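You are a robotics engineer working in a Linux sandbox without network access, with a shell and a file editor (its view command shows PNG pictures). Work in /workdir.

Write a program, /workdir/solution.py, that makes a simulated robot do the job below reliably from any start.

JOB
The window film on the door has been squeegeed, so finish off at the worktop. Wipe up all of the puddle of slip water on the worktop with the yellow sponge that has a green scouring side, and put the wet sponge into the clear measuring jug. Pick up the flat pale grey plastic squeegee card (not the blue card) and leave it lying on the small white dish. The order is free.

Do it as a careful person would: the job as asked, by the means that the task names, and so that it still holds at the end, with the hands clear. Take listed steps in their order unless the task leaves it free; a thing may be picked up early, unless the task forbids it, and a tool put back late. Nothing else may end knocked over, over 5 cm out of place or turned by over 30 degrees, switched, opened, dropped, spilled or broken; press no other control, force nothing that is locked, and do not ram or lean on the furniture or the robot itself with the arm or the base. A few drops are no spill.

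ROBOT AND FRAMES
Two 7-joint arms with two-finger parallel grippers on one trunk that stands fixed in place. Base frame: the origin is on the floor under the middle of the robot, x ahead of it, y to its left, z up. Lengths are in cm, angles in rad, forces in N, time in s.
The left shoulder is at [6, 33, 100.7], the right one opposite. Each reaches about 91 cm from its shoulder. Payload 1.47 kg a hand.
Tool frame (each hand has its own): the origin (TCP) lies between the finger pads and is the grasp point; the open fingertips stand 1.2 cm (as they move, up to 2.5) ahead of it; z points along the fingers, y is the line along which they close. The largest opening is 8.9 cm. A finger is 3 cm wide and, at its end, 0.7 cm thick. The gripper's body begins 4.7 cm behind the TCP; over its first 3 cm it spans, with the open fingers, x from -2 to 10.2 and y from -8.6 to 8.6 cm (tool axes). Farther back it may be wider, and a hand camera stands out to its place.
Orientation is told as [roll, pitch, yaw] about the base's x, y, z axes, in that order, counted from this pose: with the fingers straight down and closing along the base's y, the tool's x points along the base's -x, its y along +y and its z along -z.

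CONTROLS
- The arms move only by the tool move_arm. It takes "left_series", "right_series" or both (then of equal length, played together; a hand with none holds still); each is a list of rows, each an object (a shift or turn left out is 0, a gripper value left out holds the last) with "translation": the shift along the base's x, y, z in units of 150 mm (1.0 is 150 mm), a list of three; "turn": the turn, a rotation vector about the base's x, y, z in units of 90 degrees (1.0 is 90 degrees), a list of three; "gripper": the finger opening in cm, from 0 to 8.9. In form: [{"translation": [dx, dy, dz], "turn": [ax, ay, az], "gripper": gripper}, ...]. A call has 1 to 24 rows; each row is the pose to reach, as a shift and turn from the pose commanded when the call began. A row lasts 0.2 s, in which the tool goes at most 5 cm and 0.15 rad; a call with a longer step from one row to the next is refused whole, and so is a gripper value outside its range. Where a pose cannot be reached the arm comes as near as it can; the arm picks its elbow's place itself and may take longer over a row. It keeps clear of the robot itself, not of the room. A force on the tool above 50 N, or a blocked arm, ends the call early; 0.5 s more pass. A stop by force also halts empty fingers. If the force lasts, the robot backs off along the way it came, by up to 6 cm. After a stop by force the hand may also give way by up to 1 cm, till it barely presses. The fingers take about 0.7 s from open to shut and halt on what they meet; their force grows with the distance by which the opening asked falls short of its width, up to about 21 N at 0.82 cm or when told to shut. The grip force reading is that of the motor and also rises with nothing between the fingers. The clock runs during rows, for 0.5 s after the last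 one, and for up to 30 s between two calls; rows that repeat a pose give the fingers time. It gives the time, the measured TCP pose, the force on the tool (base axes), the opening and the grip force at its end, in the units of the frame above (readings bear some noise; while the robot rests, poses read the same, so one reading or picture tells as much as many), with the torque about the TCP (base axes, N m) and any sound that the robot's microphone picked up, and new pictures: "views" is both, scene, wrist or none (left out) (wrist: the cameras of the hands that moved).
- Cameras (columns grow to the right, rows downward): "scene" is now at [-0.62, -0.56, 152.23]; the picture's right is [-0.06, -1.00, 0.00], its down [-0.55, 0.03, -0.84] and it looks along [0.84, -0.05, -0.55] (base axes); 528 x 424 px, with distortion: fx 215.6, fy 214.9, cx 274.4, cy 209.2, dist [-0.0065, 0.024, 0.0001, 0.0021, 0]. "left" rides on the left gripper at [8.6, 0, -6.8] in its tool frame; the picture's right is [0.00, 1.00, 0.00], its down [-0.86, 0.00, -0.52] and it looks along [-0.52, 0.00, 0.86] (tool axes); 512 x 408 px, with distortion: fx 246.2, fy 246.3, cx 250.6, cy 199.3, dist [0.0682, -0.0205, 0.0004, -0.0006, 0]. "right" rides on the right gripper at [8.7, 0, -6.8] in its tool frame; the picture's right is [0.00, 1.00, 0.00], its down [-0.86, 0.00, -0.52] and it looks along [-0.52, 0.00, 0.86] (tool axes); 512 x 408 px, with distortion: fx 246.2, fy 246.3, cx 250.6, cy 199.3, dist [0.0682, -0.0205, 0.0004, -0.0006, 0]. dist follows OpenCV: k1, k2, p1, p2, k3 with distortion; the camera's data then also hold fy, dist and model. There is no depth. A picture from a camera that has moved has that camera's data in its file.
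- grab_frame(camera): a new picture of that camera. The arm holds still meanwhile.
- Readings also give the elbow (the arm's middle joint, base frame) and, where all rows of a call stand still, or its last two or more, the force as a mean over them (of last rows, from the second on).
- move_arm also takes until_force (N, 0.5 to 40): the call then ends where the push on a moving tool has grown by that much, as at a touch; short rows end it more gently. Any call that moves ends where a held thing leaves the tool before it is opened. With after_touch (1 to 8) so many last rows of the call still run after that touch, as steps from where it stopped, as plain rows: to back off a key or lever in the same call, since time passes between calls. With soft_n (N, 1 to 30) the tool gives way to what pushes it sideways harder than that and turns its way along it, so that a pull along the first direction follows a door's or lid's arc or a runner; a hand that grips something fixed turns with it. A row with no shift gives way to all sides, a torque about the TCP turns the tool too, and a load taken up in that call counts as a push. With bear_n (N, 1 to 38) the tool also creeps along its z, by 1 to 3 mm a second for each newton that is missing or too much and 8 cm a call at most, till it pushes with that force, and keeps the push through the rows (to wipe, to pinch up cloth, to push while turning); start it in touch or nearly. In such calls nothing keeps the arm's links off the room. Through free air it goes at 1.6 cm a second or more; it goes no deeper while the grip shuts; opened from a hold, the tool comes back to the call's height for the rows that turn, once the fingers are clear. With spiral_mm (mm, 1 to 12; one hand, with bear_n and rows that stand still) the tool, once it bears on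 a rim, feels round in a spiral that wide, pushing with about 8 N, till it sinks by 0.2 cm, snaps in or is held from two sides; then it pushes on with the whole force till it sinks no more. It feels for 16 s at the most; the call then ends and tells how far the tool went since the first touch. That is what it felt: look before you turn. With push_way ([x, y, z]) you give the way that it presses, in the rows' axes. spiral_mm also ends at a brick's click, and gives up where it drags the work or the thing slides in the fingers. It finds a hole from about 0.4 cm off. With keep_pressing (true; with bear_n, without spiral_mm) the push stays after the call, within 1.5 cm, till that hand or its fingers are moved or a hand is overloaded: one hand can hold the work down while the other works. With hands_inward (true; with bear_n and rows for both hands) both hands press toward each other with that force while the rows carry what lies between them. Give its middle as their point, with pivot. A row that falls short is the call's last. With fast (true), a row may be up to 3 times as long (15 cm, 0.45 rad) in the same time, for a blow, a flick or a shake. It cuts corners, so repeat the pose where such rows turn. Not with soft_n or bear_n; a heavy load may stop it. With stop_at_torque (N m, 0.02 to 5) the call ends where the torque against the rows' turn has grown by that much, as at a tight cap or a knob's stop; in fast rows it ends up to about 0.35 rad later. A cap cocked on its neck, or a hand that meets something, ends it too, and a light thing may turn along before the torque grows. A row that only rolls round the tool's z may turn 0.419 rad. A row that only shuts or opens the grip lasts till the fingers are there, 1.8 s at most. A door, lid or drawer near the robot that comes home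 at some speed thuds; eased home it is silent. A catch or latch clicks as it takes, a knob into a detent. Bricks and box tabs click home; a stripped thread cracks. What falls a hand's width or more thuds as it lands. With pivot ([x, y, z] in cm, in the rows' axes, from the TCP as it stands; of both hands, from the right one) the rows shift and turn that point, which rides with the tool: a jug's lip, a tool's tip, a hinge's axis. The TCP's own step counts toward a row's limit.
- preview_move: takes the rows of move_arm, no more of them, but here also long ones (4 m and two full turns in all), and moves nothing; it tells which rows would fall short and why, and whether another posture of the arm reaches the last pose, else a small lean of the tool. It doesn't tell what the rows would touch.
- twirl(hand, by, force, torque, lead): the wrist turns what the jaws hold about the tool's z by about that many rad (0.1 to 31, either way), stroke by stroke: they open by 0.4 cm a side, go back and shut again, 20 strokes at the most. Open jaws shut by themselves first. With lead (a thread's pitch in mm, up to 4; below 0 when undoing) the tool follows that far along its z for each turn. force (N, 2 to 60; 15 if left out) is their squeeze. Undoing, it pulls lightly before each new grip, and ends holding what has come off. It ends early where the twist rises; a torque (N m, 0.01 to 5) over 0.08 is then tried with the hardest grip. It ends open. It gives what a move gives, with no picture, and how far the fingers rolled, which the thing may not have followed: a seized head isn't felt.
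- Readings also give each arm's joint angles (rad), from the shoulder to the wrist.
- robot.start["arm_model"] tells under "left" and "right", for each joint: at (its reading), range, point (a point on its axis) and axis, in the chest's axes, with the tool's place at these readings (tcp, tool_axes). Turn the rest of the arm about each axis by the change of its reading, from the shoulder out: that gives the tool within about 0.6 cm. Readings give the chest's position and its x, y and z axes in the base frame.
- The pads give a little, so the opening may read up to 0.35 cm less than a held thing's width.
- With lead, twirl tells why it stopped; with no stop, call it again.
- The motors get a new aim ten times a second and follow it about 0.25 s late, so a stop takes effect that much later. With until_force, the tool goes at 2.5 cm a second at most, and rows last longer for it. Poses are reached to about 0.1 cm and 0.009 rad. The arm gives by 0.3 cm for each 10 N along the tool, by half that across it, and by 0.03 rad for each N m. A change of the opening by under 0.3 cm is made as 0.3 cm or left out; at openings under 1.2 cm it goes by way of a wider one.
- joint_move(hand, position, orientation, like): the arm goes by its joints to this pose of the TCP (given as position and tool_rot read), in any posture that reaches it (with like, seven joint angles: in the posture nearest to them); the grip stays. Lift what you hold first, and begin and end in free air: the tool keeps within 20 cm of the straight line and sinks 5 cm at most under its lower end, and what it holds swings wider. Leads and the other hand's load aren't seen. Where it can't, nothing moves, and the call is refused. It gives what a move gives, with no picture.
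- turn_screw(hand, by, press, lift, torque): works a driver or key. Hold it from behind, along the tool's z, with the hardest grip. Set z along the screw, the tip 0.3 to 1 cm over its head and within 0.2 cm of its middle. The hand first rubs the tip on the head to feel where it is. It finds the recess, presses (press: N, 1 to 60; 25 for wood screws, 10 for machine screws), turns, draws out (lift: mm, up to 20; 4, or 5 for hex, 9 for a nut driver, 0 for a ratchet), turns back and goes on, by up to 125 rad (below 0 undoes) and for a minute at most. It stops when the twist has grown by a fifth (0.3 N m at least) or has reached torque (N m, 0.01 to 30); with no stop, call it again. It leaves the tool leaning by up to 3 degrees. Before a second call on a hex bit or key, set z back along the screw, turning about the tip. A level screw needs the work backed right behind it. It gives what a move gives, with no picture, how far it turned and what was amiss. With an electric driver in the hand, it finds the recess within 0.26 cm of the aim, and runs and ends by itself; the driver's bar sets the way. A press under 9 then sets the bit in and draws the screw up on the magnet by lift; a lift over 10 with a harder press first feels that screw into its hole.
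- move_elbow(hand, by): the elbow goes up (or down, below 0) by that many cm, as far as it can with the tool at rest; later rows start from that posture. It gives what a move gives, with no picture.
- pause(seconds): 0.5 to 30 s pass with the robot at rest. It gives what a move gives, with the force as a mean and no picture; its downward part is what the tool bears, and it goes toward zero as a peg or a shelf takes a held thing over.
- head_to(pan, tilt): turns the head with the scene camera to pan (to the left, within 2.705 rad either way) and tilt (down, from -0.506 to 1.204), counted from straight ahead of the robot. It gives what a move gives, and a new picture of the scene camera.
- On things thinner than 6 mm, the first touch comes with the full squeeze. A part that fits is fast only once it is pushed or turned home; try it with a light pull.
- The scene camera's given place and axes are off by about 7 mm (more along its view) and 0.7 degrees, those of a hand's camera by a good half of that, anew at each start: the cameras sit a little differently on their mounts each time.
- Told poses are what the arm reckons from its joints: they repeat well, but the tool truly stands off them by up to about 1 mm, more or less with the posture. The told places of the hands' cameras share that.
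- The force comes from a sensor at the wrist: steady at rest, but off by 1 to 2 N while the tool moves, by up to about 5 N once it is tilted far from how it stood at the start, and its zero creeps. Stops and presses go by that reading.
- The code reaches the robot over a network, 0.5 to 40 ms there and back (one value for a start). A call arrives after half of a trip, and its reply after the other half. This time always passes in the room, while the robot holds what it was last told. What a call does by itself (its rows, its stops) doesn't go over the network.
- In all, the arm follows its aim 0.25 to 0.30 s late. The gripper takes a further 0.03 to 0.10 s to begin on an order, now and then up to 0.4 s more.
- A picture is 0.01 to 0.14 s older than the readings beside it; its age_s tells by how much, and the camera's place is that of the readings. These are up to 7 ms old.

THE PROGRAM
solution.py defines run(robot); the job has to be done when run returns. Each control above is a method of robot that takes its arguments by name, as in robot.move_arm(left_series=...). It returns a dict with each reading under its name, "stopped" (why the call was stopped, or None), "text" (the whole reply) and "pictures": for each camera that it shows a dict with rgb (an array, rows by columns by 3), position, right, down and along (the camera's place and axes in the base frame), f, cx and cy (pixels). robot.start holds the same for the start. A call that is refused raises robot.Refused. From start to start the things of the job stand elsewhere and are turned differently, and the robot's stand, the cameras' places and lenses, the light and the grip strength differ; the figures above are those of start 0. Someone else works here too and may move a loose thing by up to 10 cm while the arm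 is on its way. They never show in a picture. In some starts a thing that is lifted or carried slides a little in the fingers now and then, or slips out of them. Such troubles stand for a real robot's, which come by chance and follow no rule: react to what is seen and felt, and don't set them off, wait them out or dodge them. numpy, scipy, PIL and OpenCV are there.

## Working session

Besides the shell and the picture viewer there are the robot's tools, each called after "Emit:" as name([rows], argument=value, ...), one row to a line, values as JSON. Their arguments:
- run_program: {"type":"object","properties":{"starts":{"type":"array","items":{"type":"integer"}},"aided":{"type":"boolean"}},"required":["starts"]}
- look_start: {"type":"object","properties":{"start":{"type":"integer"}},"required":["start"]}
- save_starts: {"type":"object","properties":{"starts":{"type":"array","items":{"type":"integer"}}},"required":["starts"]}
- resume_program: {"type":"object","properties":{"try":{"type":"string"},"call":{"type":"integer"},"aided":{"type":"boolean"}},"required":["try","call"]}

Start 0 reads:
clock: 0.0
left_position: [28.58, 51.78, 124.59]
left_tool_rot: [0.0, 0.0, 0.0]
left_contact_force: [0.0, 0.0, 0.0]
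left_torque: [0.0, 0.0, 0.0]
left_opening: 8.88
left_grasp_force: 0.1
left_joint angles: [-0.867, -0.428, 0.106, 1.621, 0.047, 1.946, 2.388]
left_elbow: [1.6, 27.0, 129.51]
right_position: [33.98, -19.51, 124.6]
right_tool_rot: [0.0, 0.0, 0.0]
right_contact_force: [0.0, 0.0, 0.0]
right_torque: [0.0, 0.0, 0.0]
right_opening: 8.88
right_grasp_force: 0.1
right_joint angles: [1.285, -0.464, -0.503, 1.573, -0.237, 1.972, -2.407]
right_elbow: [5.91, -42.39, 129.01]
chest position: [-0.0, -0.0, 100.71]
chest axes: [[1.0, 0.0, 0.0], [0.0, 1.0, 0.0], [0.0, 0.0, 1.0]]
head pan, tilt: [-0.059, 0.578]
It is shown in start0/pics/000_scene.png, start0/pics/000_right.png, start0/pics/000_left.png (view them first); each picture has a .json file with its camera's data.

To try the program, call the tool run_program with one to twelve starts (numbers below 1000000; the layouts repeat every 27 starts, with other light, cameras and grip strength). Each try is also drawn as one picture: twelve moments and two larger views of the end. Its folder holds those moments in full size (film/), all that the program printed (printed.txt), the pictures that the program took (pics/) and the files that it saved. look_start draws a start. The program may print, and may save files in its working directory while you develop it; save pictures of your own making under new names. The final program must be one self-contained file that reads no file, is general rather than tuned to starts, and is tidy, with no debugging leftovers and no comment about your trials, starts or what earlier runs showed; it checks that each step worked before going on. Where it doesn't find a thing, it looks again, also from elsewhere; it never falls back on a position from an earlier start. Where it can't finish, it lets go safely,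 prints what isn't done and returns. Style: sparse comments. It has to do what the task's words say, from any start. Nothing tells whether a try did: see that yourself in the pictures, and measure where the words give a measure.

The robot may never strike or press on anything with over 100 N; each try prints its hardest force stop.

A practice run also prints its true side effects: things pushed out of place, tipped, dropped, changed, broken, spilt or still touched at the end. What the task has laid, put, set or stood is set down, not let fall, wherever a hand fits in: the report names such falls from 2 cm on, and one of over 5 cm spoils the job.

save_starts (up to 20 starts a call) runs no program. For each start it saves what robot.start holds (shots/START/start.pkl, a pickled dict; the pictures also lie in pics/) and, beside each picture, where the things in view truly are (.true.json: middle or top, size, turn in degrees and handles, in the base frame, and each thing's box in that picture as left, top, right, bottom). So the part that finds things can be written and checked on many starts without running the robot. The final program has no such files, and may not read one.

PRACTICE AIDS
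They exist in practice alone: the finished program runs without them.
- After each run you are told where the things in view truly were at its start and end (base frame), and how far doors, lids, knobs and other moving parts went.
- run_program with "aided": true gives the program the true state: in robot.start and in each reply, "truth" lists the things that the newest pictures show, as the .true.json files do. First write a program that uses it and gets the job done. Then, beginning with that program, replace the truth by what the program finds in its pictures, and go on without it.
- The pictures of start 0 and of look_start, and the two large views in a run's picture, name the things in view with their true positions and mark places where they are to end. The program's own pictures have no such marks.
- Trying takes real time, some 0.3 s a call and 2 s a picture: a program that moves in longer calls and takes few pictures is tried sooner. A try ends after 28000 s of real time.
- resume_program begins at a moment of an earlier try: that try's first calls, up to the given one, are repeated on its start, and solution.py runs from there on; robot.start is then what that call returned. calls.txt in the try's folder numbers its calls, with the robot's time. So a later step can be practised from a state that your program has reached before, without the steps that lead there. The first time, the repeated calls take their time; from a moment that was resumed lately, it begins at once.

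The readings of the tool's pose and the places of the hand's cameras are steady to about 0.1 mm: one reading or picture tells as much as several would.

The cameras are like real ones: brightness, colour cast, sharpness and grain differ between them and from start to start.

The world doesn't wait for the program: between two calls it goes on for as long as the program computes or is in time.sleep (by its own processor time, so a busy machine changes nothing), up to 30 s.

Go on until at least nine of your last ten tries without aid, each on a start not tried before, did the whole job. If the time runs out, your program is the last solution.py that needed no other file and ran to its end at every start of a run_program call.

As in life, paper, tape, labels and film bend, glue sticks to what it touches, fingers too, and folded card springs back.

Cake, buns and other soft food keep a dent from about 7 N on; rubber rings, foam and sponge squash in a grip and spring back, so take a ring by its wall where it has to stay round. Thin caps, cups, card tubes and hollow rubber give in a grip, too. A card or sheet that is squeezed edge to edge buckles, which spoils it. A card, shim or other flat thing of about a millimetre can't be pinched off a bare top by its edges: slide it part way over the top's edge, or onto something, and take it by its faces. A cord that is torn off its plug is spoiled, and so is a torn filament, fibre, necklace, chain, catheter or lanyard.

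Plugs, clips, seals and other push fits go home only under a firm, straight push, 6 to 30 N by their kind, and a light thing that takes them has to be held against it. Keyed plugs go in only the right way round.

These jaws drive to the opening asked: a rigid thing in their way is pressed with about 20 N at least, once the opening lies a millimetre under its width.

```bash
cd /workdir; ls -laR . | head -50; cat start0/pics/*.json
```

```text
.:
total 16
drwxr-xr-x  4 agent agent 4096 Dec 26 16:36 .
drwxr-xr-x 22 root  root  4096 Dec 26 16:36 ..
drwxr-xr-x  2 agent agent 4096 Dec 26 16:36 pics
drwxr-xr-x  3 agent agent 4096 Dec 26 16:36 start0

./pics:
total 8
drwxr-xr-x 2 agent agent 4096 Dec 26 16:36 .
drwxr-xr-x 4 agent agent 4096 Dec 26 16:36 ..

./start0:
total 12
drwxr-xr-x 3 agent agent 4096 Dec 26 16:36 .
drwxr-xr-x 4 agent agent 4096 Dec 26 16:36 ..
drwxr-xr-x 2 agent agent 4096 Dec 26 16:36 pics

./start0/pics:
total 896
drwxr-xr-x 2 agent agent   4096 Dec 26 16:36 .
drwxr-xr-x 3 agent agent   4096 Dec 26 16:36 ..
-rw-r--r-- 1 agent agent    274 Jan  1  1970 000_left.json
-rw-r--r-- 1 agent agent 305044 Jan  1  1970 000_left.png
-rw-r--r-- 1 agent agent    265 Jan  1  1970 000_right.json
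-rw-r--r-- 1 agent agent 264022 Jan  1  1970 000_right.png
-rw-r--r-- 1 agent agent    273 Jan  1  1970 000_scene.json
-rw-r--r-- 1 agent agent 321529 Jan  1  1970 000_scene.png
{"position": [19.92, 51.71, 131.25], "right": [-0.0007, 1.0, -0.0009], "down": [0.8565, 0.0011, 0.5161], "along": [0.5161, -0.0003, -0.8565], "f": 246.2, "cx": 250.6, "cy": 199.3, "fy": 246.3, "dist": [0.0682, -0.0205, 0.0004, -0.0006, 0], "model": "radial", "age_s": 0.022}{"position": [25.3, -19.53, 131.36], "right": [-0.0004, 1.0, 0.0], "down": [0.856, 0.0004, 0.517], "along": [0.517, 0.0003, -0.856], "f": 246.2, "cx": 250.6, "cy": 199.3, "fy": 246.3, "dist": [0.0682, -0.0205, 0.0004, -0.0006, 0], "model": "radial", "age_s": 0.042}{"position": [-0.62, -0.56, 152.23], "right": [-0.059, -0.9983, 0.0], "down": [-0.5452, 0.0322, -0.8377], "along": [0.8362, -0.0494, -0.5462], "f": 215.6, "cx": 274.4, "cy": 209.2, "fy": 214.9, "dist": [-0.0065, 0.024, 0.0001, 0.0021, 0], "model": "radial", "age_s": 0.029}
```

View /workdir/start0/pics/000_scene.png

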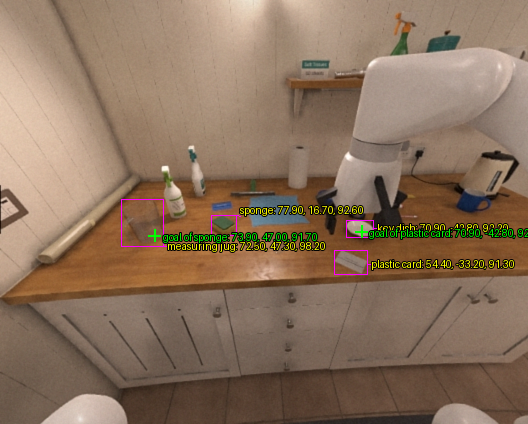

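View /workdir/start0/pics/000_right.png

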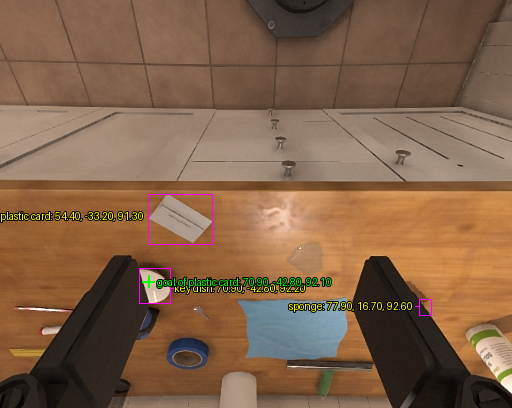

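View /workdir/start0/pics/000_left.png

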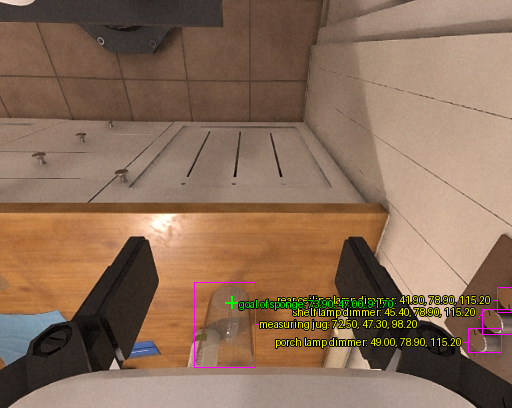

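Emit:
save_starts(starts=[0,1,2,3,4,5,6,7,8,9,10,11,12,13])

```text
shots/0: start.pkl, pics/000_scene.true.json, pics/000_right.true.json, pics/000_left.true.json
shots/1: start.pkl, pics/000_scene.true.json, pics/000_right.true.json, pics/000_left.true.json
shots/2: start.pkl, pics/000_scene.true.json, pics/000_right.true.json, pics/000_left.true.json
shots/3: start.pkl, pics/000_scene.true.json, pics/000_right.true.json, pics/000_left.true.json
shots/4: start.pkl, pics/000_scene.true.json, pics/000_right.true.json, pics/000_left.true.json
shots/5: start.pkl, pics/000_scene.true.json, pics/000_right.true.json, pics/000_left.true.json
shots/6: start.pkl, pics/000_scene.true.json, pics/000_right.true.json, pics/000_left.true.json
shots/7: start.pkl, pics/000_scene.true.json, pics/000_right.true.json, pics/000_left.true.json
shots/8: start.pkl, pics/000_scene.true.json, pics/000_right.true.json, pics/000_left.true.json
shots/9: start.pkl, pics/000_scene.true.json, pics/000_right.true.json, pics/000_left.true.json
shots/10: start.pkl, pics/000_scene.true.json, pics/000_right.true.json, pics/000_left.true.json
shots/11: start.pkl, pics/000_scene.true.json, pics/000_right.true.json, pics/000_left.true.json
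shots/12: start.pkl, pics/000_scene.true.json, pics/000_right.true.json, pics/000_left.true.json
shots/13: start.pkl, pics/000_scene.true.json, pics/000_right.true.json, pics/000_left.true.json
```

```bash
cd /workdir; ls -R shots | head -40; cat shots/0/pics/*.true.json; python3 -c "
import pickle
d=pickle.load(open('shots/0/start.pkl','rb'))
for k,v in d.items():
    if k!='pictures': print(k,':',v)
print({k:list(v) for k,v in d['pictures'].items()})
"; nproc; free -g; python3 -V; pip list 2>/dev/null
```

```text
shots:
0
1
10
11
12
13
2
3
4
5
6
7
8
9

shots/0:
pics
start.pkl

shots/0/pics:
000_left.json
000_left.png
000_left.true.json
000_right.json
000_right.png
000_right.true.json
000_scene.json
000_scene.png
000_scene.true.json

shots/1:
pics
start.pkl

shots/1/pics:
000_left.json
000_left.png
000_left.true.json
000_right.json
{"time_s": 0.0, "things": [{"name": "sponge", "centre": [77.9, 16.7, 92.6], "corners": [[78.9, 22.0, 91.3], [72.6, 15.6, 91.3], [76.9, 11.4, 91.3], [83.2, 17.8, 92.7]], "top_z": 94.2}, {"name": "measuring jug", "centre": [72.5, 47.3, 98.2], "size": [17.3, 12.0, 14.5], "yaw": 169.0, "tilt": 0, "foot_top_z": [91.0, 105.5], "handles": [[64.6, 48.9, 99.0]], "box": [194, 282, 255, 367]}, {"name": "plastic card", "centre": [54.4, -33.2, 91.3], "size": [10.0, 7.2, 0.7], "yaw": 51.0, "tilt": 0, "foot_top_z": [91.0, 91.7]}, {"name": "key dish", "centre": [70.9, -42.8, 92.2], "size": [11.0, 11.0, 2.4], "yaw": -99.0, "tilt": 0, "foot_top_z": [91.0, 93.4]}, {"name": "rear ceiling lamp dimmer", "centre": [41.9, 78.9, 115.2], "handles": [[41.9, 78.8, 115.2]], "moves": "turns", "axis": [0.0, 1.0, 0.0], "pivot": [41.9, 79.7, 115.2], "now": 189.0, "shut_open": [0.0, 270.0], "box": [497, 287, 518, 312]}, {"name": "shelf lamp dimmer", "centre": [45.4, 78.9, 115.2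], "handles": [[45.4, 78.8, 115.2]], "moves": "turns", "axis": [0.0, 1.0, 0.0], "pivot": [45.4, 79.7, 115.2], "now": 0.0, "shut_open": [0.0, 270.0], "box": [482, 309, 518, 334]}, {"name": "porch lamp dimmer", "centre": [49.0, 78.9, 115.2], "handles": [[49.0, 78.8, 115.2]], "moves": "turns", "axis": [0.0, 1.0, 0.0], "pivot": [49.0, 79.7, 115.2], "now": 0.0, "shut_open": [0.0, 270.0], "box": [468, 328, 501, 352]}]}{"time_s": 0.0, "things": [{"name": "sponge", "centre": [77.9, 16.7, 92.6], "corners": [[78.9, 22.0, 91.3], [72.6, 15.6, 91.3], [76.9, 11.4, 91.3], [83.2, 17.8, 92.7]], "top_z": 94.2, "box": [419, 299, 431, 315]}, {"name": "measuring jug", "centre": [72.5, 47.3, 98.2], "size": [17.3, 12.0, 14.5], "yaw": 169.0, "tilt": 0, "foot_top_z": [91.0, 105.5], "handles": [[64.6, 48.9, 99.0]]}, {"name": "plastic card", "centre": [54.4, -33.2, 91.3], "size": [10.0, 7.2, 0.7], "yaw": 51.0, "tilt": 0, "foot_top_z": [91.0, 91.7], "box": [148, 194, 212, 244]}, {"name": "key dish", "centre": [70.9, -42.8, 92.2], "size": [11.0, 11.0, 2.4], "yaw": -99.0, "tilt": 0, "foot_top_z": [91.0, 93.4], "box": [139, 268, 170, 303]}, {"name": "rear ceiling lamp dimmer", "centre": [41.9, 78.9, 115.2], "handles": [[41.9, 78.8, 115.2]], "moves": "turns", "axis": [0.0, 1.0, 0.0], "pivot": [41.9, 79.7, 115.2], "now": 189.0, "shut_open": [0.0, 270.0]}, {"name": "shelf lamp dimmer", "centre": [45.4, 78.9, 115.2], "handles": [[45.4, 78.8, 115.2]], "moves": "turns", "axis": [0.0, 1.0, 0.0], "pivot": [45.4, 79.7, 115.2], "now": 0.0, "shut_open": [0.0, 270.0]}, {"name": "porch lamp dimmer", "centre": [49.0, 78.9, 115.2], "handles": [[49.0, 78.8, 115.2]], "moves": "turns", "axis": [0.0, 1.0, 0.0], "pivot": [49.0, 79.7, 115.2], "now": 0.0, "shut_open": [0.0, 270.0]}]}{"time_s": 0.0, "things": [{"name": "sponge",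 "centre": [77.9, 16.7, 92.6], "corners": [[78.9, 22.0, 91.3], [72.6, 15.6, 91.3], [76.9, 11.4, 91.3], [83.2, 17.8, 92.7]], "top_z": 94.2, "box": [211, 215, 236, 235]}, {"name": "measuring jug", "centre": [72.5, 47.3, 98.2], "size": [17.3, 12.0, 14.5], "yaw": 169.0, "tilt": 0, "foot_top_z": [91.0, 105.5], "handles": [[64.6, 48.9, 99.0]], "box": [121, 199, 163, 246]}, {"name": "plastic card", "centre": [54.4, -33.2, 91.3], "size": [10.0, 7.2, 0.7], "yaw": 51.0, "tilt": 0, "foot_top_z": [91.0, 91.7], "box": [334, 250, 367, 274]}, {"name": "key dish", "centre": [70.9, -42.8, 92.2], "size": [11.0, 11.0, 2.4], "yaw": -99.0, "tilt": 0, "foot_top_z": [91.0, 93.4], "box": [346, 220, 373, 237]}, {"name": "rear ceiling lamp dimmer", "centre": [41.9, 78.9, 115.2], "handles": [[41.9, 78.8, 115.2]], "moves": "turns", "axis": [0.0, 1.0, 0.0], "pivot": [41.9, 79.7, 115.2], "now": 189.0, "shut_open": [0.0, 270.0]}, {"name": "shelf lamp dimmer", "centre": [45.4, 78.9, 115.2], "handles": [[45.4, 78.8, 115.2]], "moves": "turns", "axis": [0.0, 1.0, 0.0], "pivot": [45.4, 79.7, 115.2], "now": 0.0, "shut_open": [0.0, 270.0]}, {"name": "porch lamp dimmer", "centre": [49.0, 78.9, 115.2], "handles": [[49.0, 78.8, 115.2]], "moves": "turns", "axis": [0.0, 1.0, 0.0], "pivot": [49.0, 79.7, 115.2], "now": 0.0, "shut_open": [0.0, 270.0]}]}stopped : None
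text : clock: 0.0
left_position: [28.58, 51.78, 124.59]
left_tool_rot: [0.0, 0.0, 0.0]
left_contact_force: [0.0, 0.0, 0.0]
left_torque: [0.0, 0.0, 0.0]
left_opening: 8.88
left_grasp_force: 0.1
left_joint angles: [-0.867, -0.428, 0.106, 1.621, 0.047, 1.946, 2.388]
left_elbow: [1.6, 27.0, 129.51]
right_position: [33.98, -19.51, 124.6]
right_tool_rot: [0.0, 0.0, 0.0]
right_contact_force: [0.0, 0.0, 0.0]
right_torque: [0.0, 0.0, 0.0]
right_opening: 8.88
right_grasp_force: 0.1
right_joint angles: [1.285, -0.464, -0.503, 1.573, -0.237, 1.972, -2.407]
right_elbow: [5.91, -42.39, 129.01]
chest position: [-0.0, -0.0, 100.71]
chest axes: [[1.0, 0.0, 0.0], [0.0, 1.0, 0.0], [0.0, 0.0, 1.0]]
head pan, tilt: [-0.059, 0.578]
clock : 0.0
left_position : [28.58, 51.78, 124.59]
left_tool_rot : [0.0, 0.0, 0.0]
left_contact_force : [0.0, 0.0, 0.0]
left_torque : [0.0, 0.0, 0.0]
left_opening : 8.88
left_grasp_force : 0.1
left_joint angles : [-0.867, -0.428, 0.106, 1.621, 0.047, 1.946, 2.388]
left_elbow : [1.6, 27.0, 129.51]
right_position : [33.98, -19.51, 124.6]
right_tool_rot : [0.0, 0.0, 0.0]
right_contact_force : [0.0, 0.0, 0.0]
right_torque : [0.0, 0.0, 0.0]
right_opening : 8.88
right_grasp_force : 0.1
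right_joint angles : [1.285, -0.464, -0.503, 1.573, -0.237, 1.972, -2.407]
right_elbow : [5.91, -42.39, 129.01]
chest position : [-0.0, -0.0, 100.71]
chest axes : [[1.0, 0.0, 0.0], [0.0, 1.0, 0.0], [0.0, 0.0, 1.0]]
head pan, tilt : [-0.059, 0.578]
arm_model : {'left': {'at': [-0.86813, -0.42743, 0.10664, 1.62089, 0.04747, 1.94639, 2.38831], 'range': [[-3.05433, 3.05433], [-2.02458, 2.05949], [-3.05433, 3.05433], [-0.05236, 3.15905], [-3.05433, 3.05433], [-1.65806, 3.10669], [-3.05433, 3.05433]], 'point': [[6.0, 33.0, 0.0], [6.0, 33.0, 0.0], [-1.85, 23.73, 26.67], [1.65, 27.0, 28.83], [23.08, 46.6, 48.57], [23.08, 46.6, 48.57], [28.61, 51.79, 38.86]], 'axis': [[0.0, 0.0, -1.0], [-0.7631, 0.6462, 0.0], [0.2678, 0.3163, -0.9101], [-0.6962, 0.7165, 0.0441], [-0.6786, -0.6368, -0.366], [-0.6843, 0.7292, -0.0001], [0.0006, 0.0007, 1.0]], 'slides': [False, False, False, False, False, False, False], 'tcp': [28.6, 51.78, 23.88], 'tool_axes': [[-1.0, -0.0003, 0.0006], [-0.0003, 1.0, -0.0007], [-0.0006, -0.0007, -1.0]]}, 'right': {'at': [1.28509, -0.46496, -0.50318, 1.57254, -0.23719, 1.97257, -2.40768], 'range': [[-3.05433, 3.05433], [-2.02458, 2.05949], [-3.05433, 3.05433], [-0.05236, 3.15905], [-3.05433, 3.05433], [-1.65806, 3.10669], [-3.05433, 3.05433]], 'point': [[6.0, -33.0, 0.0], [6.0, -33.0, 0.0], [2.3, -45.6, 26.19], [5.89, -42.37, 28.25], [28.33, -24.59, 48.58], [28.33, -24.59, 48.58], [33.97, -19.5, 38.88]], 'axis': [[0.0, 0.0, 1.0], [-0.9595, 0.2818, 0.0], [-0.1264, -0.4302, 0.8939], [-0.7191, 0.6605, 0.2162], [0.6836, 0.6162, 0.3912], [-0.6695, 0.7428, 0.0], [0.0001, 0.0, -1.0]], 'slides': [False, False, False, False, False, False, False], 'tcp': [33.98, -19.5, 23.9], 'tool_axes': [[-1.0, 0.0004, -0.0001], [0.0004, 1.0, 0.0], [0.0001, 0.0, -1.0]]}}
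{'scene': ['position', 'right', 'down', 'along', 'f', 'cx', 'cy', 'fy', 'dist', 'model', 'age_s', 'rgb'], 'right': ['position', 'right', 'down', 'along', 'f', 'cx', 'cy', 'fy', 'dist', 'model', 'age_s', 'rgb'], 'left': ['position', 'right', 'down', 'along', 'f', 'cx', 'cy', 'fy', 'dist', 'model', 'age_s', 'rgb']}
2
               total        used        free      shared  buff/cache   available
Mem:               3           0           3           0           0           3
Swap:              0           0           0
Python 3.13.15
```

Emit:
save_starts(starts=[14,15,16,17,18,19,20,21,22,23,24,25,26])

```text
shots/14: start.pkl, pics/000_scene.true.json, pics/000_right.true.json, pics/000_left.true.json
shots/15: start.pkl, pics/000_scene.true.json, pics/000_right.true.json, pics/000_left.true.json
shots/16: start.pkl, pics/000_scene.true.json, pics/000_right.true.json, pics/000_left.true.json
shots/17: start.pkl, pics/000_scene.true.json, pics/000_right.true.json, pics/000_left.true.json
shots/18: start.pkl, pics/000_scene.true.json, pics/000_right.true.json, pics/000_left.true.json
shots/19: start.pkl, pics/000_scene.true.json, pics/000_right.true.json, pics/000_left.true.json
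shots/20: start.pkl, pics/000_scene.true.json, pics/000_right.true.json, pics/000_left.true.json
shots/21: start.pkl, pics/000_scene.true.json, pics/000_right.true.json, pics/000_left.true.json
shots/22: start.pkl, pics/000_scene.true.json, pics/000_right.true.json, pics/000_left.true.json
shots/23: start.pkl, pics/000_scene.true.json, pics/000_right.true.json, pics/000_left.true.json
shots/24: start.pkl, pics/000_scene.true.json, pics/000_right.true.json, pics/000_left.true.json
shots/25: start.pkl, pics/000_scene.true.json, pics/000_right.true.json, pics/000_left.true.json
shots/26: start.pkl, pics/000_scene.true.json, pics/000_right.true.json, pics/000_left.true.json
```

```bash
cd /workdir; cat > summ.py <<'E'
import json,pickle,glob,os,sys
for s in sorted(int(os.path.basename(p)) for p in glob.glob('shots/*')):
    d=pickle.load(open(f'shots/{s}/start.pkl','rb'))
    th={}
    for c in ('scene','left','right'):
        for t in json.load(open(f'shots/{s}/pics/000_{c}.true.json'))['things']: th[t['name']]=t
    print(s,'L',d['left_position'],'R',d['right_position'],'head',d['head pan, tilt'],'chest',d['chest position'])
    for n,t in th.items():
        if 'dimmer' in n: 
            continue
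        print('    ',{k:v for k,v in t.items() if k!='box'})
    print('    ',[ (n,t['centre']) for n,t in th.items() if 'dimmer' in n][:1])
E
python3 summ.py; python3 -c "import cv2,scipy,numpy;print(cv2.__version__,scipy.__version__,numpy.__version__)"
```

```text
0 L [28.58, 51.78, 124.59] R [33.98, -19.51, 124.6] head [-0.059, 0.578] chest [-0.0, -0.0, 100.71]
     {'name': 'sponge', 'centre': [77.9, 16.7, 92.6], 'corners': [[78.9, 22.0, 91.3], [72.6, 15.6, 91.3], [76.9, 11.4, 91.3], [83.2, 17.8, 92.7]], 'top_z': 94.2}
     {'name': 'measuring jug', 'centre': [72.5, 47.3, 98.2], 'size': [17.3, 12.0, 14.5], 'yaw': 169.0, 'tilt': 0, 'foot_top_z': [91.0, 105.5], 'handles': [[64.6, 48.9, 99.0]]}
     {'name': 'plastic card', 'centre': [54.4, -33.2, 91.3], 'size': [10.0, 7.2, 0.7], 'yaw': 51.0, 'tilt': 0, 'foot_top_z': [91.0, 91.7]}
     {'name': 'key dish', 'centre': [70.9, -42.8, 92.2], 'size': [11.0, 11.0, 2.4], 'yaw': -99.0, 'tilt': 0, 'foot_top_z': [91.0, 93.4]}
     [('rear ceiling lamp dimmer', [41.9, 78.9, 115.2])]
1 L [28.75, 51.6, 124.63] R [35.18, -17.17, 124.59] head [0.028, 0.684] chest [-0.0, -0.0, 100.71]
     {'name': 'sponge', 'centre': [73.9, 13.2, 92.6], 'corners': [[73.3, 18.6, 92.7], [68.7, 14.7, 91.3], [74.5, 7.8, 91.3], [79.1, 11.7, 91.3]], 'top_z': 94.2}
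     {'name': 'measuring jug', 'centre': [67.3, 34.2, 98.2], 'size': [17.3, 12.0, 14.5], 'yaw': 29.0, 'tilt': 0, 'foot_top_z': [91.0, 105.5], 'handles': [[74.3, 38.1, 99.0]]}
     {'name': 'plastic card', 'centre': [69.2, -25.1, 91.3], 'size': [10.0, 7.2, 0.7], 'yaw': 164.0, 'tilt': 0, 'foot_top_z': [91.0, 91.7]}
     {'name': 'key dish', 'centre': [61.4, -42.0, 92.2], 'size': [11.0, 11.0, 2.4], 'yaw': -23.0, 'tilt': 0, 'foot_top_z': [91.0, 93.4]}
     [('porch lamp dimmer', [54.0, 83.9, 115.2])]
2 L [30.38, 10.36, 129.44] R [30.09, -10.9, 128.04] head [0.051, 0.513] chest [0.0, -0.01, 100.7]
     {'name': 'sponge', 'centre': [64.5, 15.9, 92.6], 'corners': [[67.7, 20.2, 92.7], [59.3, 17.2, 93.9], [61.3, 11.6, 91.3], [69.7, 14.6, 91.3]], 'top_z': 94.2}
     {'name': 'measuring jug', 'centre': [68.3, 40.5, 98.2], 'size': [17.3, 12.0, 14.5], 'yaw': 156.0, 'tilt': 0, 'foot_top_z': [91.0, 105.5], 'handles': [[60.9, 43.7, 99.0]]}
     {'name': 'plastic card', 'centre': [60.4, -17.6, 91.3], 'size': [10.0, 7.2, 0.7], 'yaw': -177.0, 'tilt': 0, 'foot_top_z': [91.0, 91.7]}
     {'name': 'key dish', 'centre': [63.0, -37.3, 92.2], 'size': [11.0, 11.0, 2.4], 'yaw': -101.0, 'tilt': 0, 'foot_top_z': [91.0, 93.4]}
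     []
3 L [36.79, 13.41, 124.58] R [37.15, -12.42, 124.59] head [0.066, 0.513] chest [-0.01, 0.02, 100.7]
     {'name': 'sponge', 'centre': [65.0, 12.3, 92.6], 'corners': [[68.0, 16.8, 93.9], [62.0, 16.8, 91.3], [62.0, 7.8, 91.3], [68.0, 7.8, 91.3]], 'top_z': 94.2}
     {'name': 'measuring jug', 'centre': [60.7, 42.7, 98.2], 'size': [17.3, 12.0, 14.5], 'yaw': -147.0, 'tilt': 0, 'foot_top_z': [91.0, 105.5], 'handles': [[54.0, 38.3, 99.0]]}
     {'name': 'plastic card', 'centre': [59.0, -13.9, 91.3], 'size': [10.0, 7.2, 0.7], 'yaw': -76.0, 'tilt': 0, 'foot_top_z': [91.0, 91.7]}
     {'name': 'key dish', 'centre': [60.5, -37.5, 92.2], 'size': [11.0, 11.0, 2.4], 'yaw': 95.0, 'tilt': 0, 'foot_top_z': [91.0, 93.4]}
     []
4 L [27.23, 53.27, 127.46] R [29.92, -11.37, 130.24] head [0.038, 0.81] chest [0.0, -0.02, 100.69]
     {'name': 'sponge', 'centre': [68.4, 15.8, 92.6], 'corners': [[65.2, 20.1, 93.9], [63.2, 14.5, 92.7], [71.6, 11.5, 91.3], [73.6, 17.2, 92.7]], 'top_z': 94.2}
     {'name': 'measuring jug', 'centre': [71.6, 46.1, 98.2], 'size': [17.3, 12.0, 14.5], 'yaw': -17.0, 'tilt': 0, 'foot_top_z': [91.0, 105.5], 'handles': [[79.3, 43.7, 99.0]]}
     {'name': 'plastic card', 'centre': [57.2, -17.7, 91.3], 'size': [10.0, 7.2, 0.7], 'yaw': 126.0, 'tilt': 0, 'foot_top_z': [91.0, 91.7]}
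     {'name': 'key dish', 'centre': [72.0, -43.4, 92.2], 'size': [11.0, 11.0, 2.4], 'yaw': -79.0, 'tilt': 0, 'foot_top_z': [91.0, 93.4]}
     [('shelf lamp dimmer', [50.4, 88.9, 115.2])]
5 L [31.64, 5.0, 124.61] R [33.75, -19.88, 124.59] head [0.016, 0.606] chest [-0.0, 0.0, 100.69]
     {'name': 'sponge', 'centre': [55.6, 9.8, 92.6], 'corners': [[52.1, 13.9, 91.3], [50.5, 8.2, 92.7], [59.1, 5.7, 93.9], [60.7, 11.4, 92.7]], 'top_z': 94.2}
     {'name': 'measuring jug', 'centre': [59.6, 33.3, 98.2], 'size': [17.3, 12.0, 14.5], 'yaw': -76.0, 'tilt': 0, 'foot_top_z': [91.0, 105.5], 'handles': [[61.6, 25.5, 99.0]]}
     {'name': 'plastic card', 'centre': [57.9, -36.7, 91.3], 'size': [10.0, 7.2, 0.7], 'yaw': -120.0, 'tilt': 0, 'foot_top_z': [91.0, 91.7]}
     {'name': 'key dish', 'centre': [69.3, -54.0, 92.2], 'size': [11.0, 11.0, 2.4], 'yaw': -164.0, 'tilt': 0, 'foot_top_z': [91.0, 93.4]}
     []
6 L [30.16, 10.76, 127.63] R [28.02, -15.45, 128.53] head [-0.038, 0.579] chest [0.0, 0.01, 100.7]
     {'name': 'sponge', 'centre': [69.6, 9.4, 92.6], 'corners': [[65.8, 13.3, 92.7], [64.6, 7.4, 91.3], [73.4, 5.6, 91.3], [74.6, 11.4, 91.3]], 'top_z': 94.2}
     {'name': 'measuring jug', 'centre': [81.3, 46.7, 98.2], 'size': [17.3, 12.0, 14.5], 'yaw': -104.0, 'tilt': 0, 'foot_top_z': [91.0, 105.5], 'handles': [[79.4, 38.9, 99.0]]}
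     {'name': 'plastic card', 'centre': [60.6, -36.9, 91.3], 'size': [10.0, 7.2, 0.7], 'yaw': 171.0, 'tilt': 0, 'foot_top_z': [91.0, 91.7]}
     {'name': 'key dish', 'centre': [68.5, -23.0, 92.2], 'size': [11.0, 11.0, 2.4], 'yaw': -45.0, 'tilt': 0, 'foot_top_z': [91.0, 93.4]}
     []
7 L [29.34, 12.94, 129.51] R [37.34, -11.69, 124.64] head [0.127, 0.564] chest [-0.01, 0.0, 100.69]
     {'name': 'sponge', 'centre': [56.8, 24.1, 92.6], 'corners': [[54.6, 29.0, 91.3], [53.1, 20.2, 91.3], [59.0, 19.2, 91.3], [60.5, 28.0, 93.9]], 'top_z': 94.2}
     {'name': 'measuring jug', 'centre': [62.9, 47.2, 98.2], 'size': [17.3, 12.0, 14.5], 'yaw': -143.0, 'tilt': 0, 'foot_top_z': [91.0, 105.5], 'handles': [[56.5, 42.4, 99.0]]}
     {'name': 'plastic card', 'centre': [65.4, -17.2, 91.3], 'size': [10.0, 7.2, 0.7], 'yaw': -108.0, 'tilt': 0, 'foot_top_z': [91.0, 91.7]}
     {'name': 'key dish', 'centre': [64.7, -30.3, 92.2], 'size': [11.0, 11.0, 2.4], 'yaw': -91.0, 'tilt': 0, 'foot_top_z': [91.0, 93.4]}
     []
8 L [36.44, 14.3, 124.64] R [28.83, -14.09, 131.81] head [0.017, 0.63] chest [-0.0, 0.01, 100.71]
     {'name': 'sponge', 'centre': [78.2, 29.2, 92.6], 'corners': [[79.9, 34.3, 91.3], [72.8, 28.8, 91.3], [76.5, 24.1, 92.7], [83.6, 29.6, 93.9]], 'top_z': 94.2}
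     {'name': 'measuring jug', 'centre': [59.7, 39.5, 98.2], 'size': [17.3, 12.0, 14.5], 'yaw': 46.0, 'tilt': 0, 'foot_top_z': [91.0, 105.5], 'handles': [[65.3, 45.3, 99.0]]}
     {'name': 'plastic card', 'centre': [54.7, -19.0, 91.3], 'size': [10.0, 7.2, 0.7], 'yaw': 127.0, 'tilt': 0, 'foot_top_z': [91.0, 91.7]}
     {'name': 'key dish', 'centre': [63.5, -45.5, 92.2], 'size': [11.0, 11.0, 2.4], 'yaw': 60.0, 'tilt': 0, 'foot_top_z': [91.0, 93.4]}
     []
9 L [36.84, 13.28, 124.61] R [34.21, -19.06, 126.64] head [-0.11, 0.564] chest [-0.01, 0.01, 100.68]
     {'name': 'sponge', 'centre': [52.5, 2.5, 92.6], 'corners': [[55.5, 7.0, 91.3], [49.5, 7.0, 91.3], [49.5, -2.0, 93.9], [55.5, -2.0, 91.3]], 'top_z': 94.2}
     {'name': 'measuring jug', 'centre': [65.6, 18.5, 98.2], 'size': [17.3, 12.0, 14.5], 'yaw': -103.0, 'tilt': 0, 'foot_top_z': [91.0, 105.5], 'handles': [[63.7, 10.7, 99.0]]}
     {'name': 'plastic card', 'centre': [68.4, -15.9, 91.3], 'size': [10.0, 7.2, 0.7], 'yaw': 139.0, 'tilt': 0, 'foot_top_z': [91.0, 91.7]}
     {'name': 'key dish', 'centre': [66.0, -30.4, 92.2], 'size': [11.0, 11.0, 2.4], 'yaw': 66.0, 'tilt': 0, 'foot_top_z': [91.0, 93.4]}
     []
10 L [30.26, 10.5, 130.54] R [33.58, -20.12, 124.61] head [-0.047, 0.569] chest [-0.01, 0.01, 100.72]
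     {'name': 'sponge', 'centre': [53.6, 5.4, 92.6], 'corners': [[49.9, 9.3, 93.9], [48.6, 3.4, 91.3], [57.3, 1.5, 91.3], [58.6, 7.4, 91.3]], 'top_z': 94.2}
     {'name': 'measuring jug', 'centre': [59.7, 32.6, 98.2], 'size': [17.3, 12.0, 14.5], 'yaw': -31.0, 'tilt': 0, 'foot_top_z': [91.0, 105.5], 'handles': [[66.5, 28.5, 99.0]]}
     {'name': 'plastic card', 'centre': [57.5, -30.4, 91.3], 'size': [10.0, 7.2, 0.7], 'yaw': -28.0, 'tilt': 0, 'foot_top_z': [91.0, 91.7]}
     {'name': 'key dish', 'centre': [61.1, -46.7, 92.2], 'size': [11.0, 11.0, 2.4], 'yaw': -5.0, 'tilt': 0, 'foot_top_z': [91.0, 93.4]}
     []
11 L [29.8, 11.66, 129.05] R [28.38, -14.87, 127.72] head [0.054, 0.641] chest [0.01, -0.01, 100.71]
     {'name': 'sponge', 'centre': [60.6, 15.6, 92.6], 'corners': [[56.7, 19.3, 93.9], [55.7, 13.4, 91.3], [64.5, 11.9, 91.3], [65.5, 17.8, 92.7]], 'top_z': 94.2}
     {'name': 'measuring jug', 'centre': [58.8, 41.4, 98.2], 'size': [17.3, 12.0, 14.5], 'yaw': -23.0, 'tilt': 0, 'foot_top_z': [91.0, 105.5], 'handles': [[66.2, 38.3, 99.0]]}
     {'name': 'plastic card', 'centre': [68.6, -35.8, 91.3], 'size': [10.0, 7.2, 0.7], 'yaw': 13.0, 'tilt': 0, 'foot_top_z': [91.0, 91.7]}
     {'name': 'key dish', 'centre': [67.7, -49.9, 92.2], 'size': [11.0, 11.0, 2.4], 'yaw': 17.0, 'tilt': 0, 'foot_top_z': [91.0, 93.4]}
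     []
12 L [29.24, 13.18, 128.28] R [30.66, -9.0, 128.12] head [-0.099, 0.621] chest [0.01, -0.02, 100.71]
     {'name': 'sponge', 'centre': [54.8, 8.4, 92.6], 'corners': [[59.0, 11.8, 91.3], [50.1, 11.0, 91.3], [50.6, 5.0, 92.7], [59.5, 5.8, 93.9]], 'top_z': 94.2}
     {'name': 'measuring jug', 'centre': [74.4, 23.3, 98.2], 'size': [17.3, 12.0, 14.5], 'yaw': 114.0, 'tilt': 0, 'foot_top_z': [91.0, 105.5], 'handles': [[71.1, 30.7, 99.0]]}
     {'name': 'plastic card', 'centre': [53.4, -2.2, 91.3], 'size': [10.0, 7.2, 0.7], 'yaw': 12.0, 'tilt': 0, 'foot_top_z': [91.0, 91.7]}
     {'name': 'key dish', 'centre': [57.6, -20.0, 92.2], 'size': [11.0, 11.0, 2.4], 'yaw': 24.0, 'tilt': 0, 'foot_top_z': [91.0, 93.4]}
     []
13 L [31.86, 22.69, 124.6] R [31.23, -7.14, 126.72] head [0.168, 0.618] chest [-0.0, -0.02, 100.7]
     {'name': 'sponge', 'centre': [66.3, 27.6, 92.6], 'corners': [[66.2, 33.0, 91.3], [61.4, 25.4, 91.3], [66.4, 22.2, 91.3], [71.2, 29.7, 92.7]], 'top_z': 94.2}
     {'name': 'measuring jug', 'centre': [65.7, 52.4, 98.2], 'size': [17.3, 12.0, 14.5], 'yaw': 37.0, 'tilt': 0, 'foot_top_z': [91.0, 105.5], 'handles': [[72.0, 57.3, 99.0]]}
     {'name': 'plastic card', 'centre': [52.7, 7.2, 91.3], 'size': [10.0, 7.2, 0.7], 'yaw': 32.0, 'tilt': 0, 'foot_top_z': [91.0, 91.7]}
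     {'name': 'key dish', 'centre': [68.3, -26.1, 92.2], 'size': [11.0, 11.0, 2.4], 'yaw': 38.0, 'tilt': 0, 'foot_top_z': [91.0, 93.4]}
     []
14 L [36.73, 13.61, 124.61] R [34.54, -18.55, 124.57] head [0.045, 0.569] chest [0.01, 0.0, 100.68]
     {'name': 'sponge', 'centre': [54.9, 14.0, 92.6], 'corners': [[53.6, 19.2, 92.7], [50.6, 10.8, 91.3], [56.3, 8.8, 92.7], [59.2, 17.2, 93.9]], 'top_z': 94.2}
     {'name': 'measuring jug', 'centre': [55.0, 32.5, 98.2], 'size': [17.3, 12.0, 14.5], 'yaw': -75.0, 'tilt': 0, 'foot_top_z': [91.0, 105.5], 'handles': [[57.0, 24.7, 99.0]]}
     {'name': 'plastic card', 'centre': [59.7, -20.9, 91.3], 'size': [10.0, 7.2, 0.7], 'yaw': -55.0, 'tilt': 0, 'foot_top_z': [91.0, 91.7]}
     {'name': 'key dish', 'centre': [62.1, -40.1, 92.2], 'size': [11.0, 11.0, 2.4], 'yaw': 170.0, 'tilt': 0, 'foot_top_z': [91.0, 93.4]}
     []
15 L [28.7, 51.63, 124.63] R [28.41, -14.8, 131.79] head [0.063, 0.801] chest [-0.0, -0.01, 100.7]
     {'name': 'sponge', 'centre': [84.7, 27.3, 92.6], 'corners': [[82.2, 32.1, 91.3], [81.2, 23.2, 91.3], [87.2, 22.5, 92.7], [88.2, 31.4, 93.9]], 'top_z': 94.2}
     {'name': 'measuring jug', 'centre': [66.1, 34.6, 98.2], 'size': [17.3, 12.0, 14.5], 'yaw': 124.0, 'tilt': 0, 'foot_top_z': [91.0, 105.5], 'handles': [[61.6, 41.3, 99.0]]}
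     {'name': 'plastic card', 'centre': [52.1, -33.9, 91.3], 'size': [10.0, 7.2, 0.7], 'yaw': 153.0, 'tilt': 0, 'foot_top_z': [91.0, 91.7]}
     {'name': 'key dish', 'centre': [70.1, -46.1, 92.2], 'size': [11.0, 11.0, 2.4], 'yaw': 80.0, 'tilt': 0, 'foot_top_z': [91.0, 93.4]}
     []
16 L [35.34, 16.79, 124.6] R [30.19, -11.0, 128.09] head [0.07, 0.815] chest [-0.02, 0.02, 100.69]
     {'name': 'sponge', 'centre': [58.6, 31.4, 92.6], 'corners': [[61.6, 35.9, 92.7], [53.3, 32.4, 91.3], [55.6, 26.9, 92.7], [63.9, 30.4, 93.9]], 'top_z': 94.2}
     {'name': 'measuring jug', 'centre': [72.5, 51.5, 98.2], 'size': [17.3, 12.0, 14.5], 'yaw': -47.0, 'tilt': 0, 'foot_top_z': [91.0, 105.5], 'handles': [[78.0, 45.7, 99.0]]}
     {'name': 'plastic card', 'centre': [57.5, -16.3, 91.3], 'size': [10.0, 7.2, 0.7], 'yaw': 46.0, 'tilt': 0, 'foot_top_z': [91.0, 91.7]}
     {'name': 'key dish', 'centre': [56.0, -34.4, 92.2], 'size': [11.0, 11.0, 2.4], 'yaw': 160.0, 'tilt': 0, 'foot_top_z': [91.0, 93.4]}
     []
17 L [35.6, 16.45, 124.63] R [34.87, -17.93, 127.19] head [-0.15, 0.824] chest [-0.01, -0.01, 100.7]
     {'name': 'sponge', 'centre': [58.6, 23.9, 92.6], 'corners': [[55.2, 28.1, 91.3], [53.4, 22.3, 91.3], [62.0, 19.7, 92.7], [63.8, 25.5, 91.3]], 'top_z': 94.2}
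     {'name': 'measuring jug', 'centre': [77.3, 23.8, 98.2], 'size': [17.3, 12.0, 14.5], 'yaw': 146.0, 'tilt': 0, 'foot_top_z': [91.0, 105.5], 'handles': [[70.6, 28.3, 99.0]]}
     {'name': 'plastic card', 'centre': [66.2, -20.9, 91.3], 'size': [10.0, 7.2, 0.7], 'yaw': -127.0, 'tilt': 0, 'foot_top_z': [91.0, 91.7]}
     {'name': 'key dish', 'centre': [57.7, -40.0, 92.2], 'size': [11.0, 11.0, 2.4], 'yaw': 84.0, 'tilt': 0, 'foot_top_z': [91.0, 93.4]}
     []
18 L [29.11, 13.31, 127.99] R [35.21, -17.13, 124.61] head [0.023, 0.628] chest [-0.0, -0.01, 100.71]
     {'name': 'sponge', 'centre': [55.8, 14.9, 92.6], 'corners': [[57.6, 20.0, 91.3], [50.4, 14.6, 92.7], [54.0, 9.8, 91.3], [61.2, 15.2, 91.3]], 'top_z': 94.2}
     {'name': 'measuring jug', 'centre': [64.4, 46.6, 98.2], 'size': [17.3, 12.0, 14.5], 'yaw': -1.0, 'tilt': 0, 'foot_top_z': [91.0, 105.5], 'handles': [[72.4, 46.5, 99.0]]}
     {'name': 'plastic card', 'centre': [53.0, -29.4, 91.3], 'size': [10.0, 7.2, 0.7], 'yaw': 88.0, 'tilt': 0, 'foot_top_z': [91.0, 91.7]}
     {'name': 'key dish', 'centre': [61.6, -44.6, 92.2], 'size': [11.0, 11.0, 2.4], 'yaw': 146.0, 'tilt': 0, 'foot_top_z': [91.0, 93.4]}
     []
19 L [36.13, 15.05, 124.65] R [28.26, -15.08, 129.72] head [0.037, 0.559] chest [0.01, 0.01, 100.7]
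     {'name': 'sponge', 'centre': [69.6, 14.4, 92.6], 'corners': [[67.6, 19.4, 91.3], [64.2, 14.5, 92.7], [71.6, 9.4, 93.9], [75.0, 14.3, 92.7]], 'top_z': 94.2}
     {'name': 'measuring jug', 'centre': [58.4, 41.9, 98.2], 'size': [17.3, 12.0, 14.5], 'yaw': -163.0, 'tilt': 0, 'foot_top_z': [91.0, 105.5], 'handles': [[50.7, 39.6, 99.0]]}
     {'name': 'plastic card', 'centre': [57.3, -24.9, 91.3], 'size': [10.0, 7.2, 0.7], 'yaw': -146.0, 'tilt': 0, 'foot_top_z': [91.0, 91.7]}
     {'name': 'key dish', 'centre': [66.8, -41.6, 92.2], 'size': [11.0, 11.0, 2.4], 'yaw': -44.0, 'tilt': 0, 'foot_top_z': [91.0, 93.4]}
     []
20 L [35.87, 15.61, 124.56] R [35.87, -15.62, 124.62] head [0.024, 0.883] chest [0.0, 0.01, 100.71]
     {'name': 'sponge', 'centre': [57.3, 17.9, 92.6], 'corners': [[56.4, 23.2, 92.7], [52.7, 15.1, 93.9], [58.1, 12.6, 91.3], [61.9, 20.7, 91.3]], 'top_z': 94.2}
     {'name': 'measuring jug', 'centre': [67.9, 45.3, 98.2], 'size': [17.3, 12.0, 14.5], 'yaw': 33.0, 'tilt': 0, 'foot_top_z': [91.0, 105.5], 'handles': [[74.7, 49.6, 99.0]]}
     {'name': 'plastic card', 'centre': [68.4, -23.6, 91.3], 'size': [10.0, 7.2, 0.7], 'yaw': -100.0, 'tilt': 0, 'foot_top_z': [91.0, 91.7]}
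     {'name': 'key dish', 'centre': [66.3, -45.0, 92.2], 'size': [11.0, 11.0, 2.4], 'yaw': 126.0, 'tilt': 0, 'foot_top_z': [91.0, 93.4]}
     []
21 L [35.51, 16.44, 124.66] R [35.76, -15.9, 124.57] head [-0.124, 0.792] chest [0.01, 0.0, 100.69]
     {'name': 'sponge', 'centre': [63.6, 13.1, 92.6], 'corners': [[67.6, 16.7, 92.7], [58.8, 15.5, 93.9], [59.5, 9.5, 92.7], [68.4, 10.7, 91.3]], 'top_z': 94.2}
     {'name': 'measuring jug', 'centre': [76.2, 29.6, 98.2], 'size': [17.3, 12.0, 14.5], 'yaw': -62.0, 'tilt': 0, 'foot_top_z': [91.0, 105.5], 'handles': [[80.0, 22.6, 99.0]]}
     {'name': 'plastic card', 'centre': [65.3, -43.0, 91.3], 'size': [10.0, 7.2, 0.7], 'yaw': -144.0, 'tilt': 0, 'foot_top_z': [91.0, 91.7]}
     {'name': 'key dish', 'centre': [65.7, -19.2, 92.2], 'size': [11.0, 11.0, 2.4], 'yaw': -119.0, 'tilt': 0, 'foot_top_z': [91.0, 93.4]}
     []
22 L [34.94, 17.61, 124.62] R [35.72, -16.07, 124.64] head [0.021, 0.78] chest [0.01, -0.01, 100.69]
     {'name': 'sponge', 'centre': [53.4, 14.2, 92.6], 'corners': [[51.4, 19.2, 91.3], [49.5, 10.5, 93.9], [55.4, 9.2, 91.3], [57.3, 17.9, 91.3]], 'top_z': 94.2}
     {'name': 'measuring jug', 'centre': [68.4, 40.3, 98.2], 'size': [17.3, 12.0, 14.5], 'yaw': -55.0, 'tilt': 0, 'foot_top_z': [91.0, 105.5], 'handles': [[73.0, 33.7, 99.0]]}
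     {'name': 'plastic card', 'centre': [54.1, -33.8, 91.3], 'size': [10.0, 7.2, 0.7], 'yaw': 27.0, 'tilt': 0, 'foot_top_z': [91.0, 91.7]}
     {'name': 'key dish', 'centre': [56.4, -12.9, 92.2], 'size': [11.0, 11.0, 2.4], 'yaw': 92.0, 'tilt': 0, 'foot_top_z': [91.0, 93.4]}
     []
23 L [35.94, 15.6, 124.55] R [34.77, -18.02, 124.62] head [0.101, 0.846] chest [0.01, 0.0, 100.71]
     {'name': 'sponge', 'centre': [69.1, 16.6, 92.6], 'corners': [[71.8, 21.3, 91.3], [65.8, 20.9, 91.3], [66.4, 11.9, 92.7], [72.4, 12.3, 91.3]], 'top_z': 94.2}
     {'name': 'measuring jug', 'centre': [57.3, 38.1, 98.2], 'size': [17.3, 12.0, 14.5], 'yaw': -135.0, 'tilt': 0, 'foot_top_z': [91.0, 105.5], 'handles': [[51.6, 32.4, 99.0]]}
     {'name': 'plastic card', 'centre': [53.7, -24.0, 91.3], 'size': [10.0, 7.2, 0.7], 'yaw': 68.0, 'tilt': 0, 'foot_top_z': [91.0, 91.7]}
     {'name': 'key dish', 'centre': [68.8, -35.3, 92.2], 'size': [11.0, 11.0, 2.4], 'yaw': -175.0, 'tilt': 0, 'foot_top_z': [91.0, 93.4]}
     []
24 L [29.99, 11.28, 130.44] R [27.26, -16.94, 132.34] head [-0.112, 0.607] chest [-0.0, -0.02, 100.7]
     {'name': 'sponge', 'centre': [57.3, 15.6, 92.6], 'corners': [[61.8, 18.6, 91.3], [52.8, 18.6, 92.7], [52.8, 12.6, 91.3], [61.8, 12.6, 91.3]], 'top_z': 94.2}
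     {'name': 'measuring jug', 'centre': [80.5, 22.5, 98.2], 'size': [17.3, 12.0, 14.5], 'yaw': 122.0, 'tilt': 0, 'foot_top_z': [91.0, 105.5], 'handles': [[76.3, 29.3, 99.0]]}
     {'name': 'plastic card', 'centre': [54.9, -21.6, 91.3], 'size': [10.0, 7.2, 0.7], 'yaw': -37.0, 'tilt': 0, 'foot_top_z': [91.0, 91.7]}
     {'name': 'key dish', 'centre': [66.1, -41.9, 92.2], 'size': [11.0, 11.0, 2.4], 'yaw': 173.0, 'tilt': 0, 'foot_top_z': [91.0, 93.4]}
     []
25 L [27.91, 52.53, 127.23] R [28.19, -15.09, 129.59] head [-0.056, 0.579] chest [-0.0, 0.0, 100.7]
     {'name': 'sponge', 'centre': [71.5, 23.4, 92.6], 'corners': [[74.1, 28.1, 91.3], [66.2, 24.0, 92.7], [68.9, 18.7, 91.3], [76.9, 22.8, 91.3]], 'top_z': 94.2}
     {'name': 'measuring jug', 'centre': [70.2, 45.1, 98.2], 'size': [17.3, 12.0, 14.5], 'yaw': 29.0, 'tilt': 0, 'foot_top_z': [91.0, 105.5], 'handles': [[77.2, 49.0, 99.0]]}
     {'name': 'plastic card', 'centre': [68.3, -25.5, 91.3], 'size': [10.0, 7.2, 0.7], 'yaw': 179.0, 'tilt': 0, 'foot_top_z': [91.0, 91.7]}
     {'name': 'key dish', 'centre': [60.4, -43.3, 92.2], 'size': [11.0, 11.0, 2.4], 'yaw': -109.0, 'tilt': 0, 'foot_top_z': [91.0, 93.4]}
     [('rear ceiling lamp dimmer', [41.8, 78.9, 115.2])]
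26 L [34.04, 19.39, 124.6] R [31.17, -7.27, 127.44] head [0.175, 0.782] chest [0.01, 0.01, 100.7]
     {'name': 'sponge', 'centre': [64.7, 23.0, 92.6], 'corners': [[66.3, 28.2, 91.3], [59.3, 22.5, 92.7], [63.1, 17.8, 91.3], [70.1, 23.5, 91.3]], 'top_z': 94.2}
     {'name': 'measuring jug', 'centre': [62.3, 41.2, 98.2], 'size': [17.3, 12.0, 14.5], 'yaw': -75.0, 'tilt': 0, 'foot_top_z': [91.0, 105.5], 'handles': [[64.4, 33.4, 99.0]]}
     {'name': 'plastic card', 'centre': [59.0, -6.7, 91.3], 'size': [10.0, 7.2, 0.7], 'yaw': 0.0, 'tilt': 0, 'foot_top_z': [91.0, 91.7]}
     {'name': 'key dish', 'centre': [57.8, -20.8, 92.2], 'size': [11.0, 11.0, 2.4], 'yaw': 64.0, 'tilt': 0, 'foot_top_z': [91.0, 93.4]}
     []
4.12.0 1.16.1 2.3.5
```

```bash
cd /workdir; mkdir -p view; cat > mont.py <<'E'
import cv2,numpy as np,sys
def mont(files,out,cols=3,scale=1.0,labels=None):
    ims=[cv2.imread(f) if isinstance(f,str) else f for f in files]
    h=max(i.shape[0] for i in ims);w=max(i.shape[1] for i in ims)
    rows=(len(ims)+cols-1)//cols
    M=np.zeros((rows*h,cols*w,3),np.uint8)
    for k,i in enumerate(ims):
        i=i.copy()
        if labels: cv2.putText(i,str(labels[k]),(4,16),0,0.55,(0,255,255),2)
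        M[k//cols*h:k//cols*h+i.shape[0],k%cols*w:k%cols*w+i.shape[1]]=i
    if scale!=1: M=cv2.resize(M,None,fx=scale,fy=scale,interpolation=cv2.INTER_CUBIC if scale>1 else cv2.INTER_AREA)
    cv2.imwrite(out,M)
if __name__=='__main__':
    mont(sys.argv[4:],sys.argv[1],int(sys.argv[2]),float(sys.argv[3]),[f.split('/')[-1][:-4] for f in sys.argv[4:]])
E
python3 -c "
from mont import *
for k in range(3):
    S=range(k*9,k*9+9)
    mont([f'shots/{s}/pics/000_scene.png' for s in S],f'view/scene{k}.png',3,1,list(S))
"
```

```text
(no output)
```

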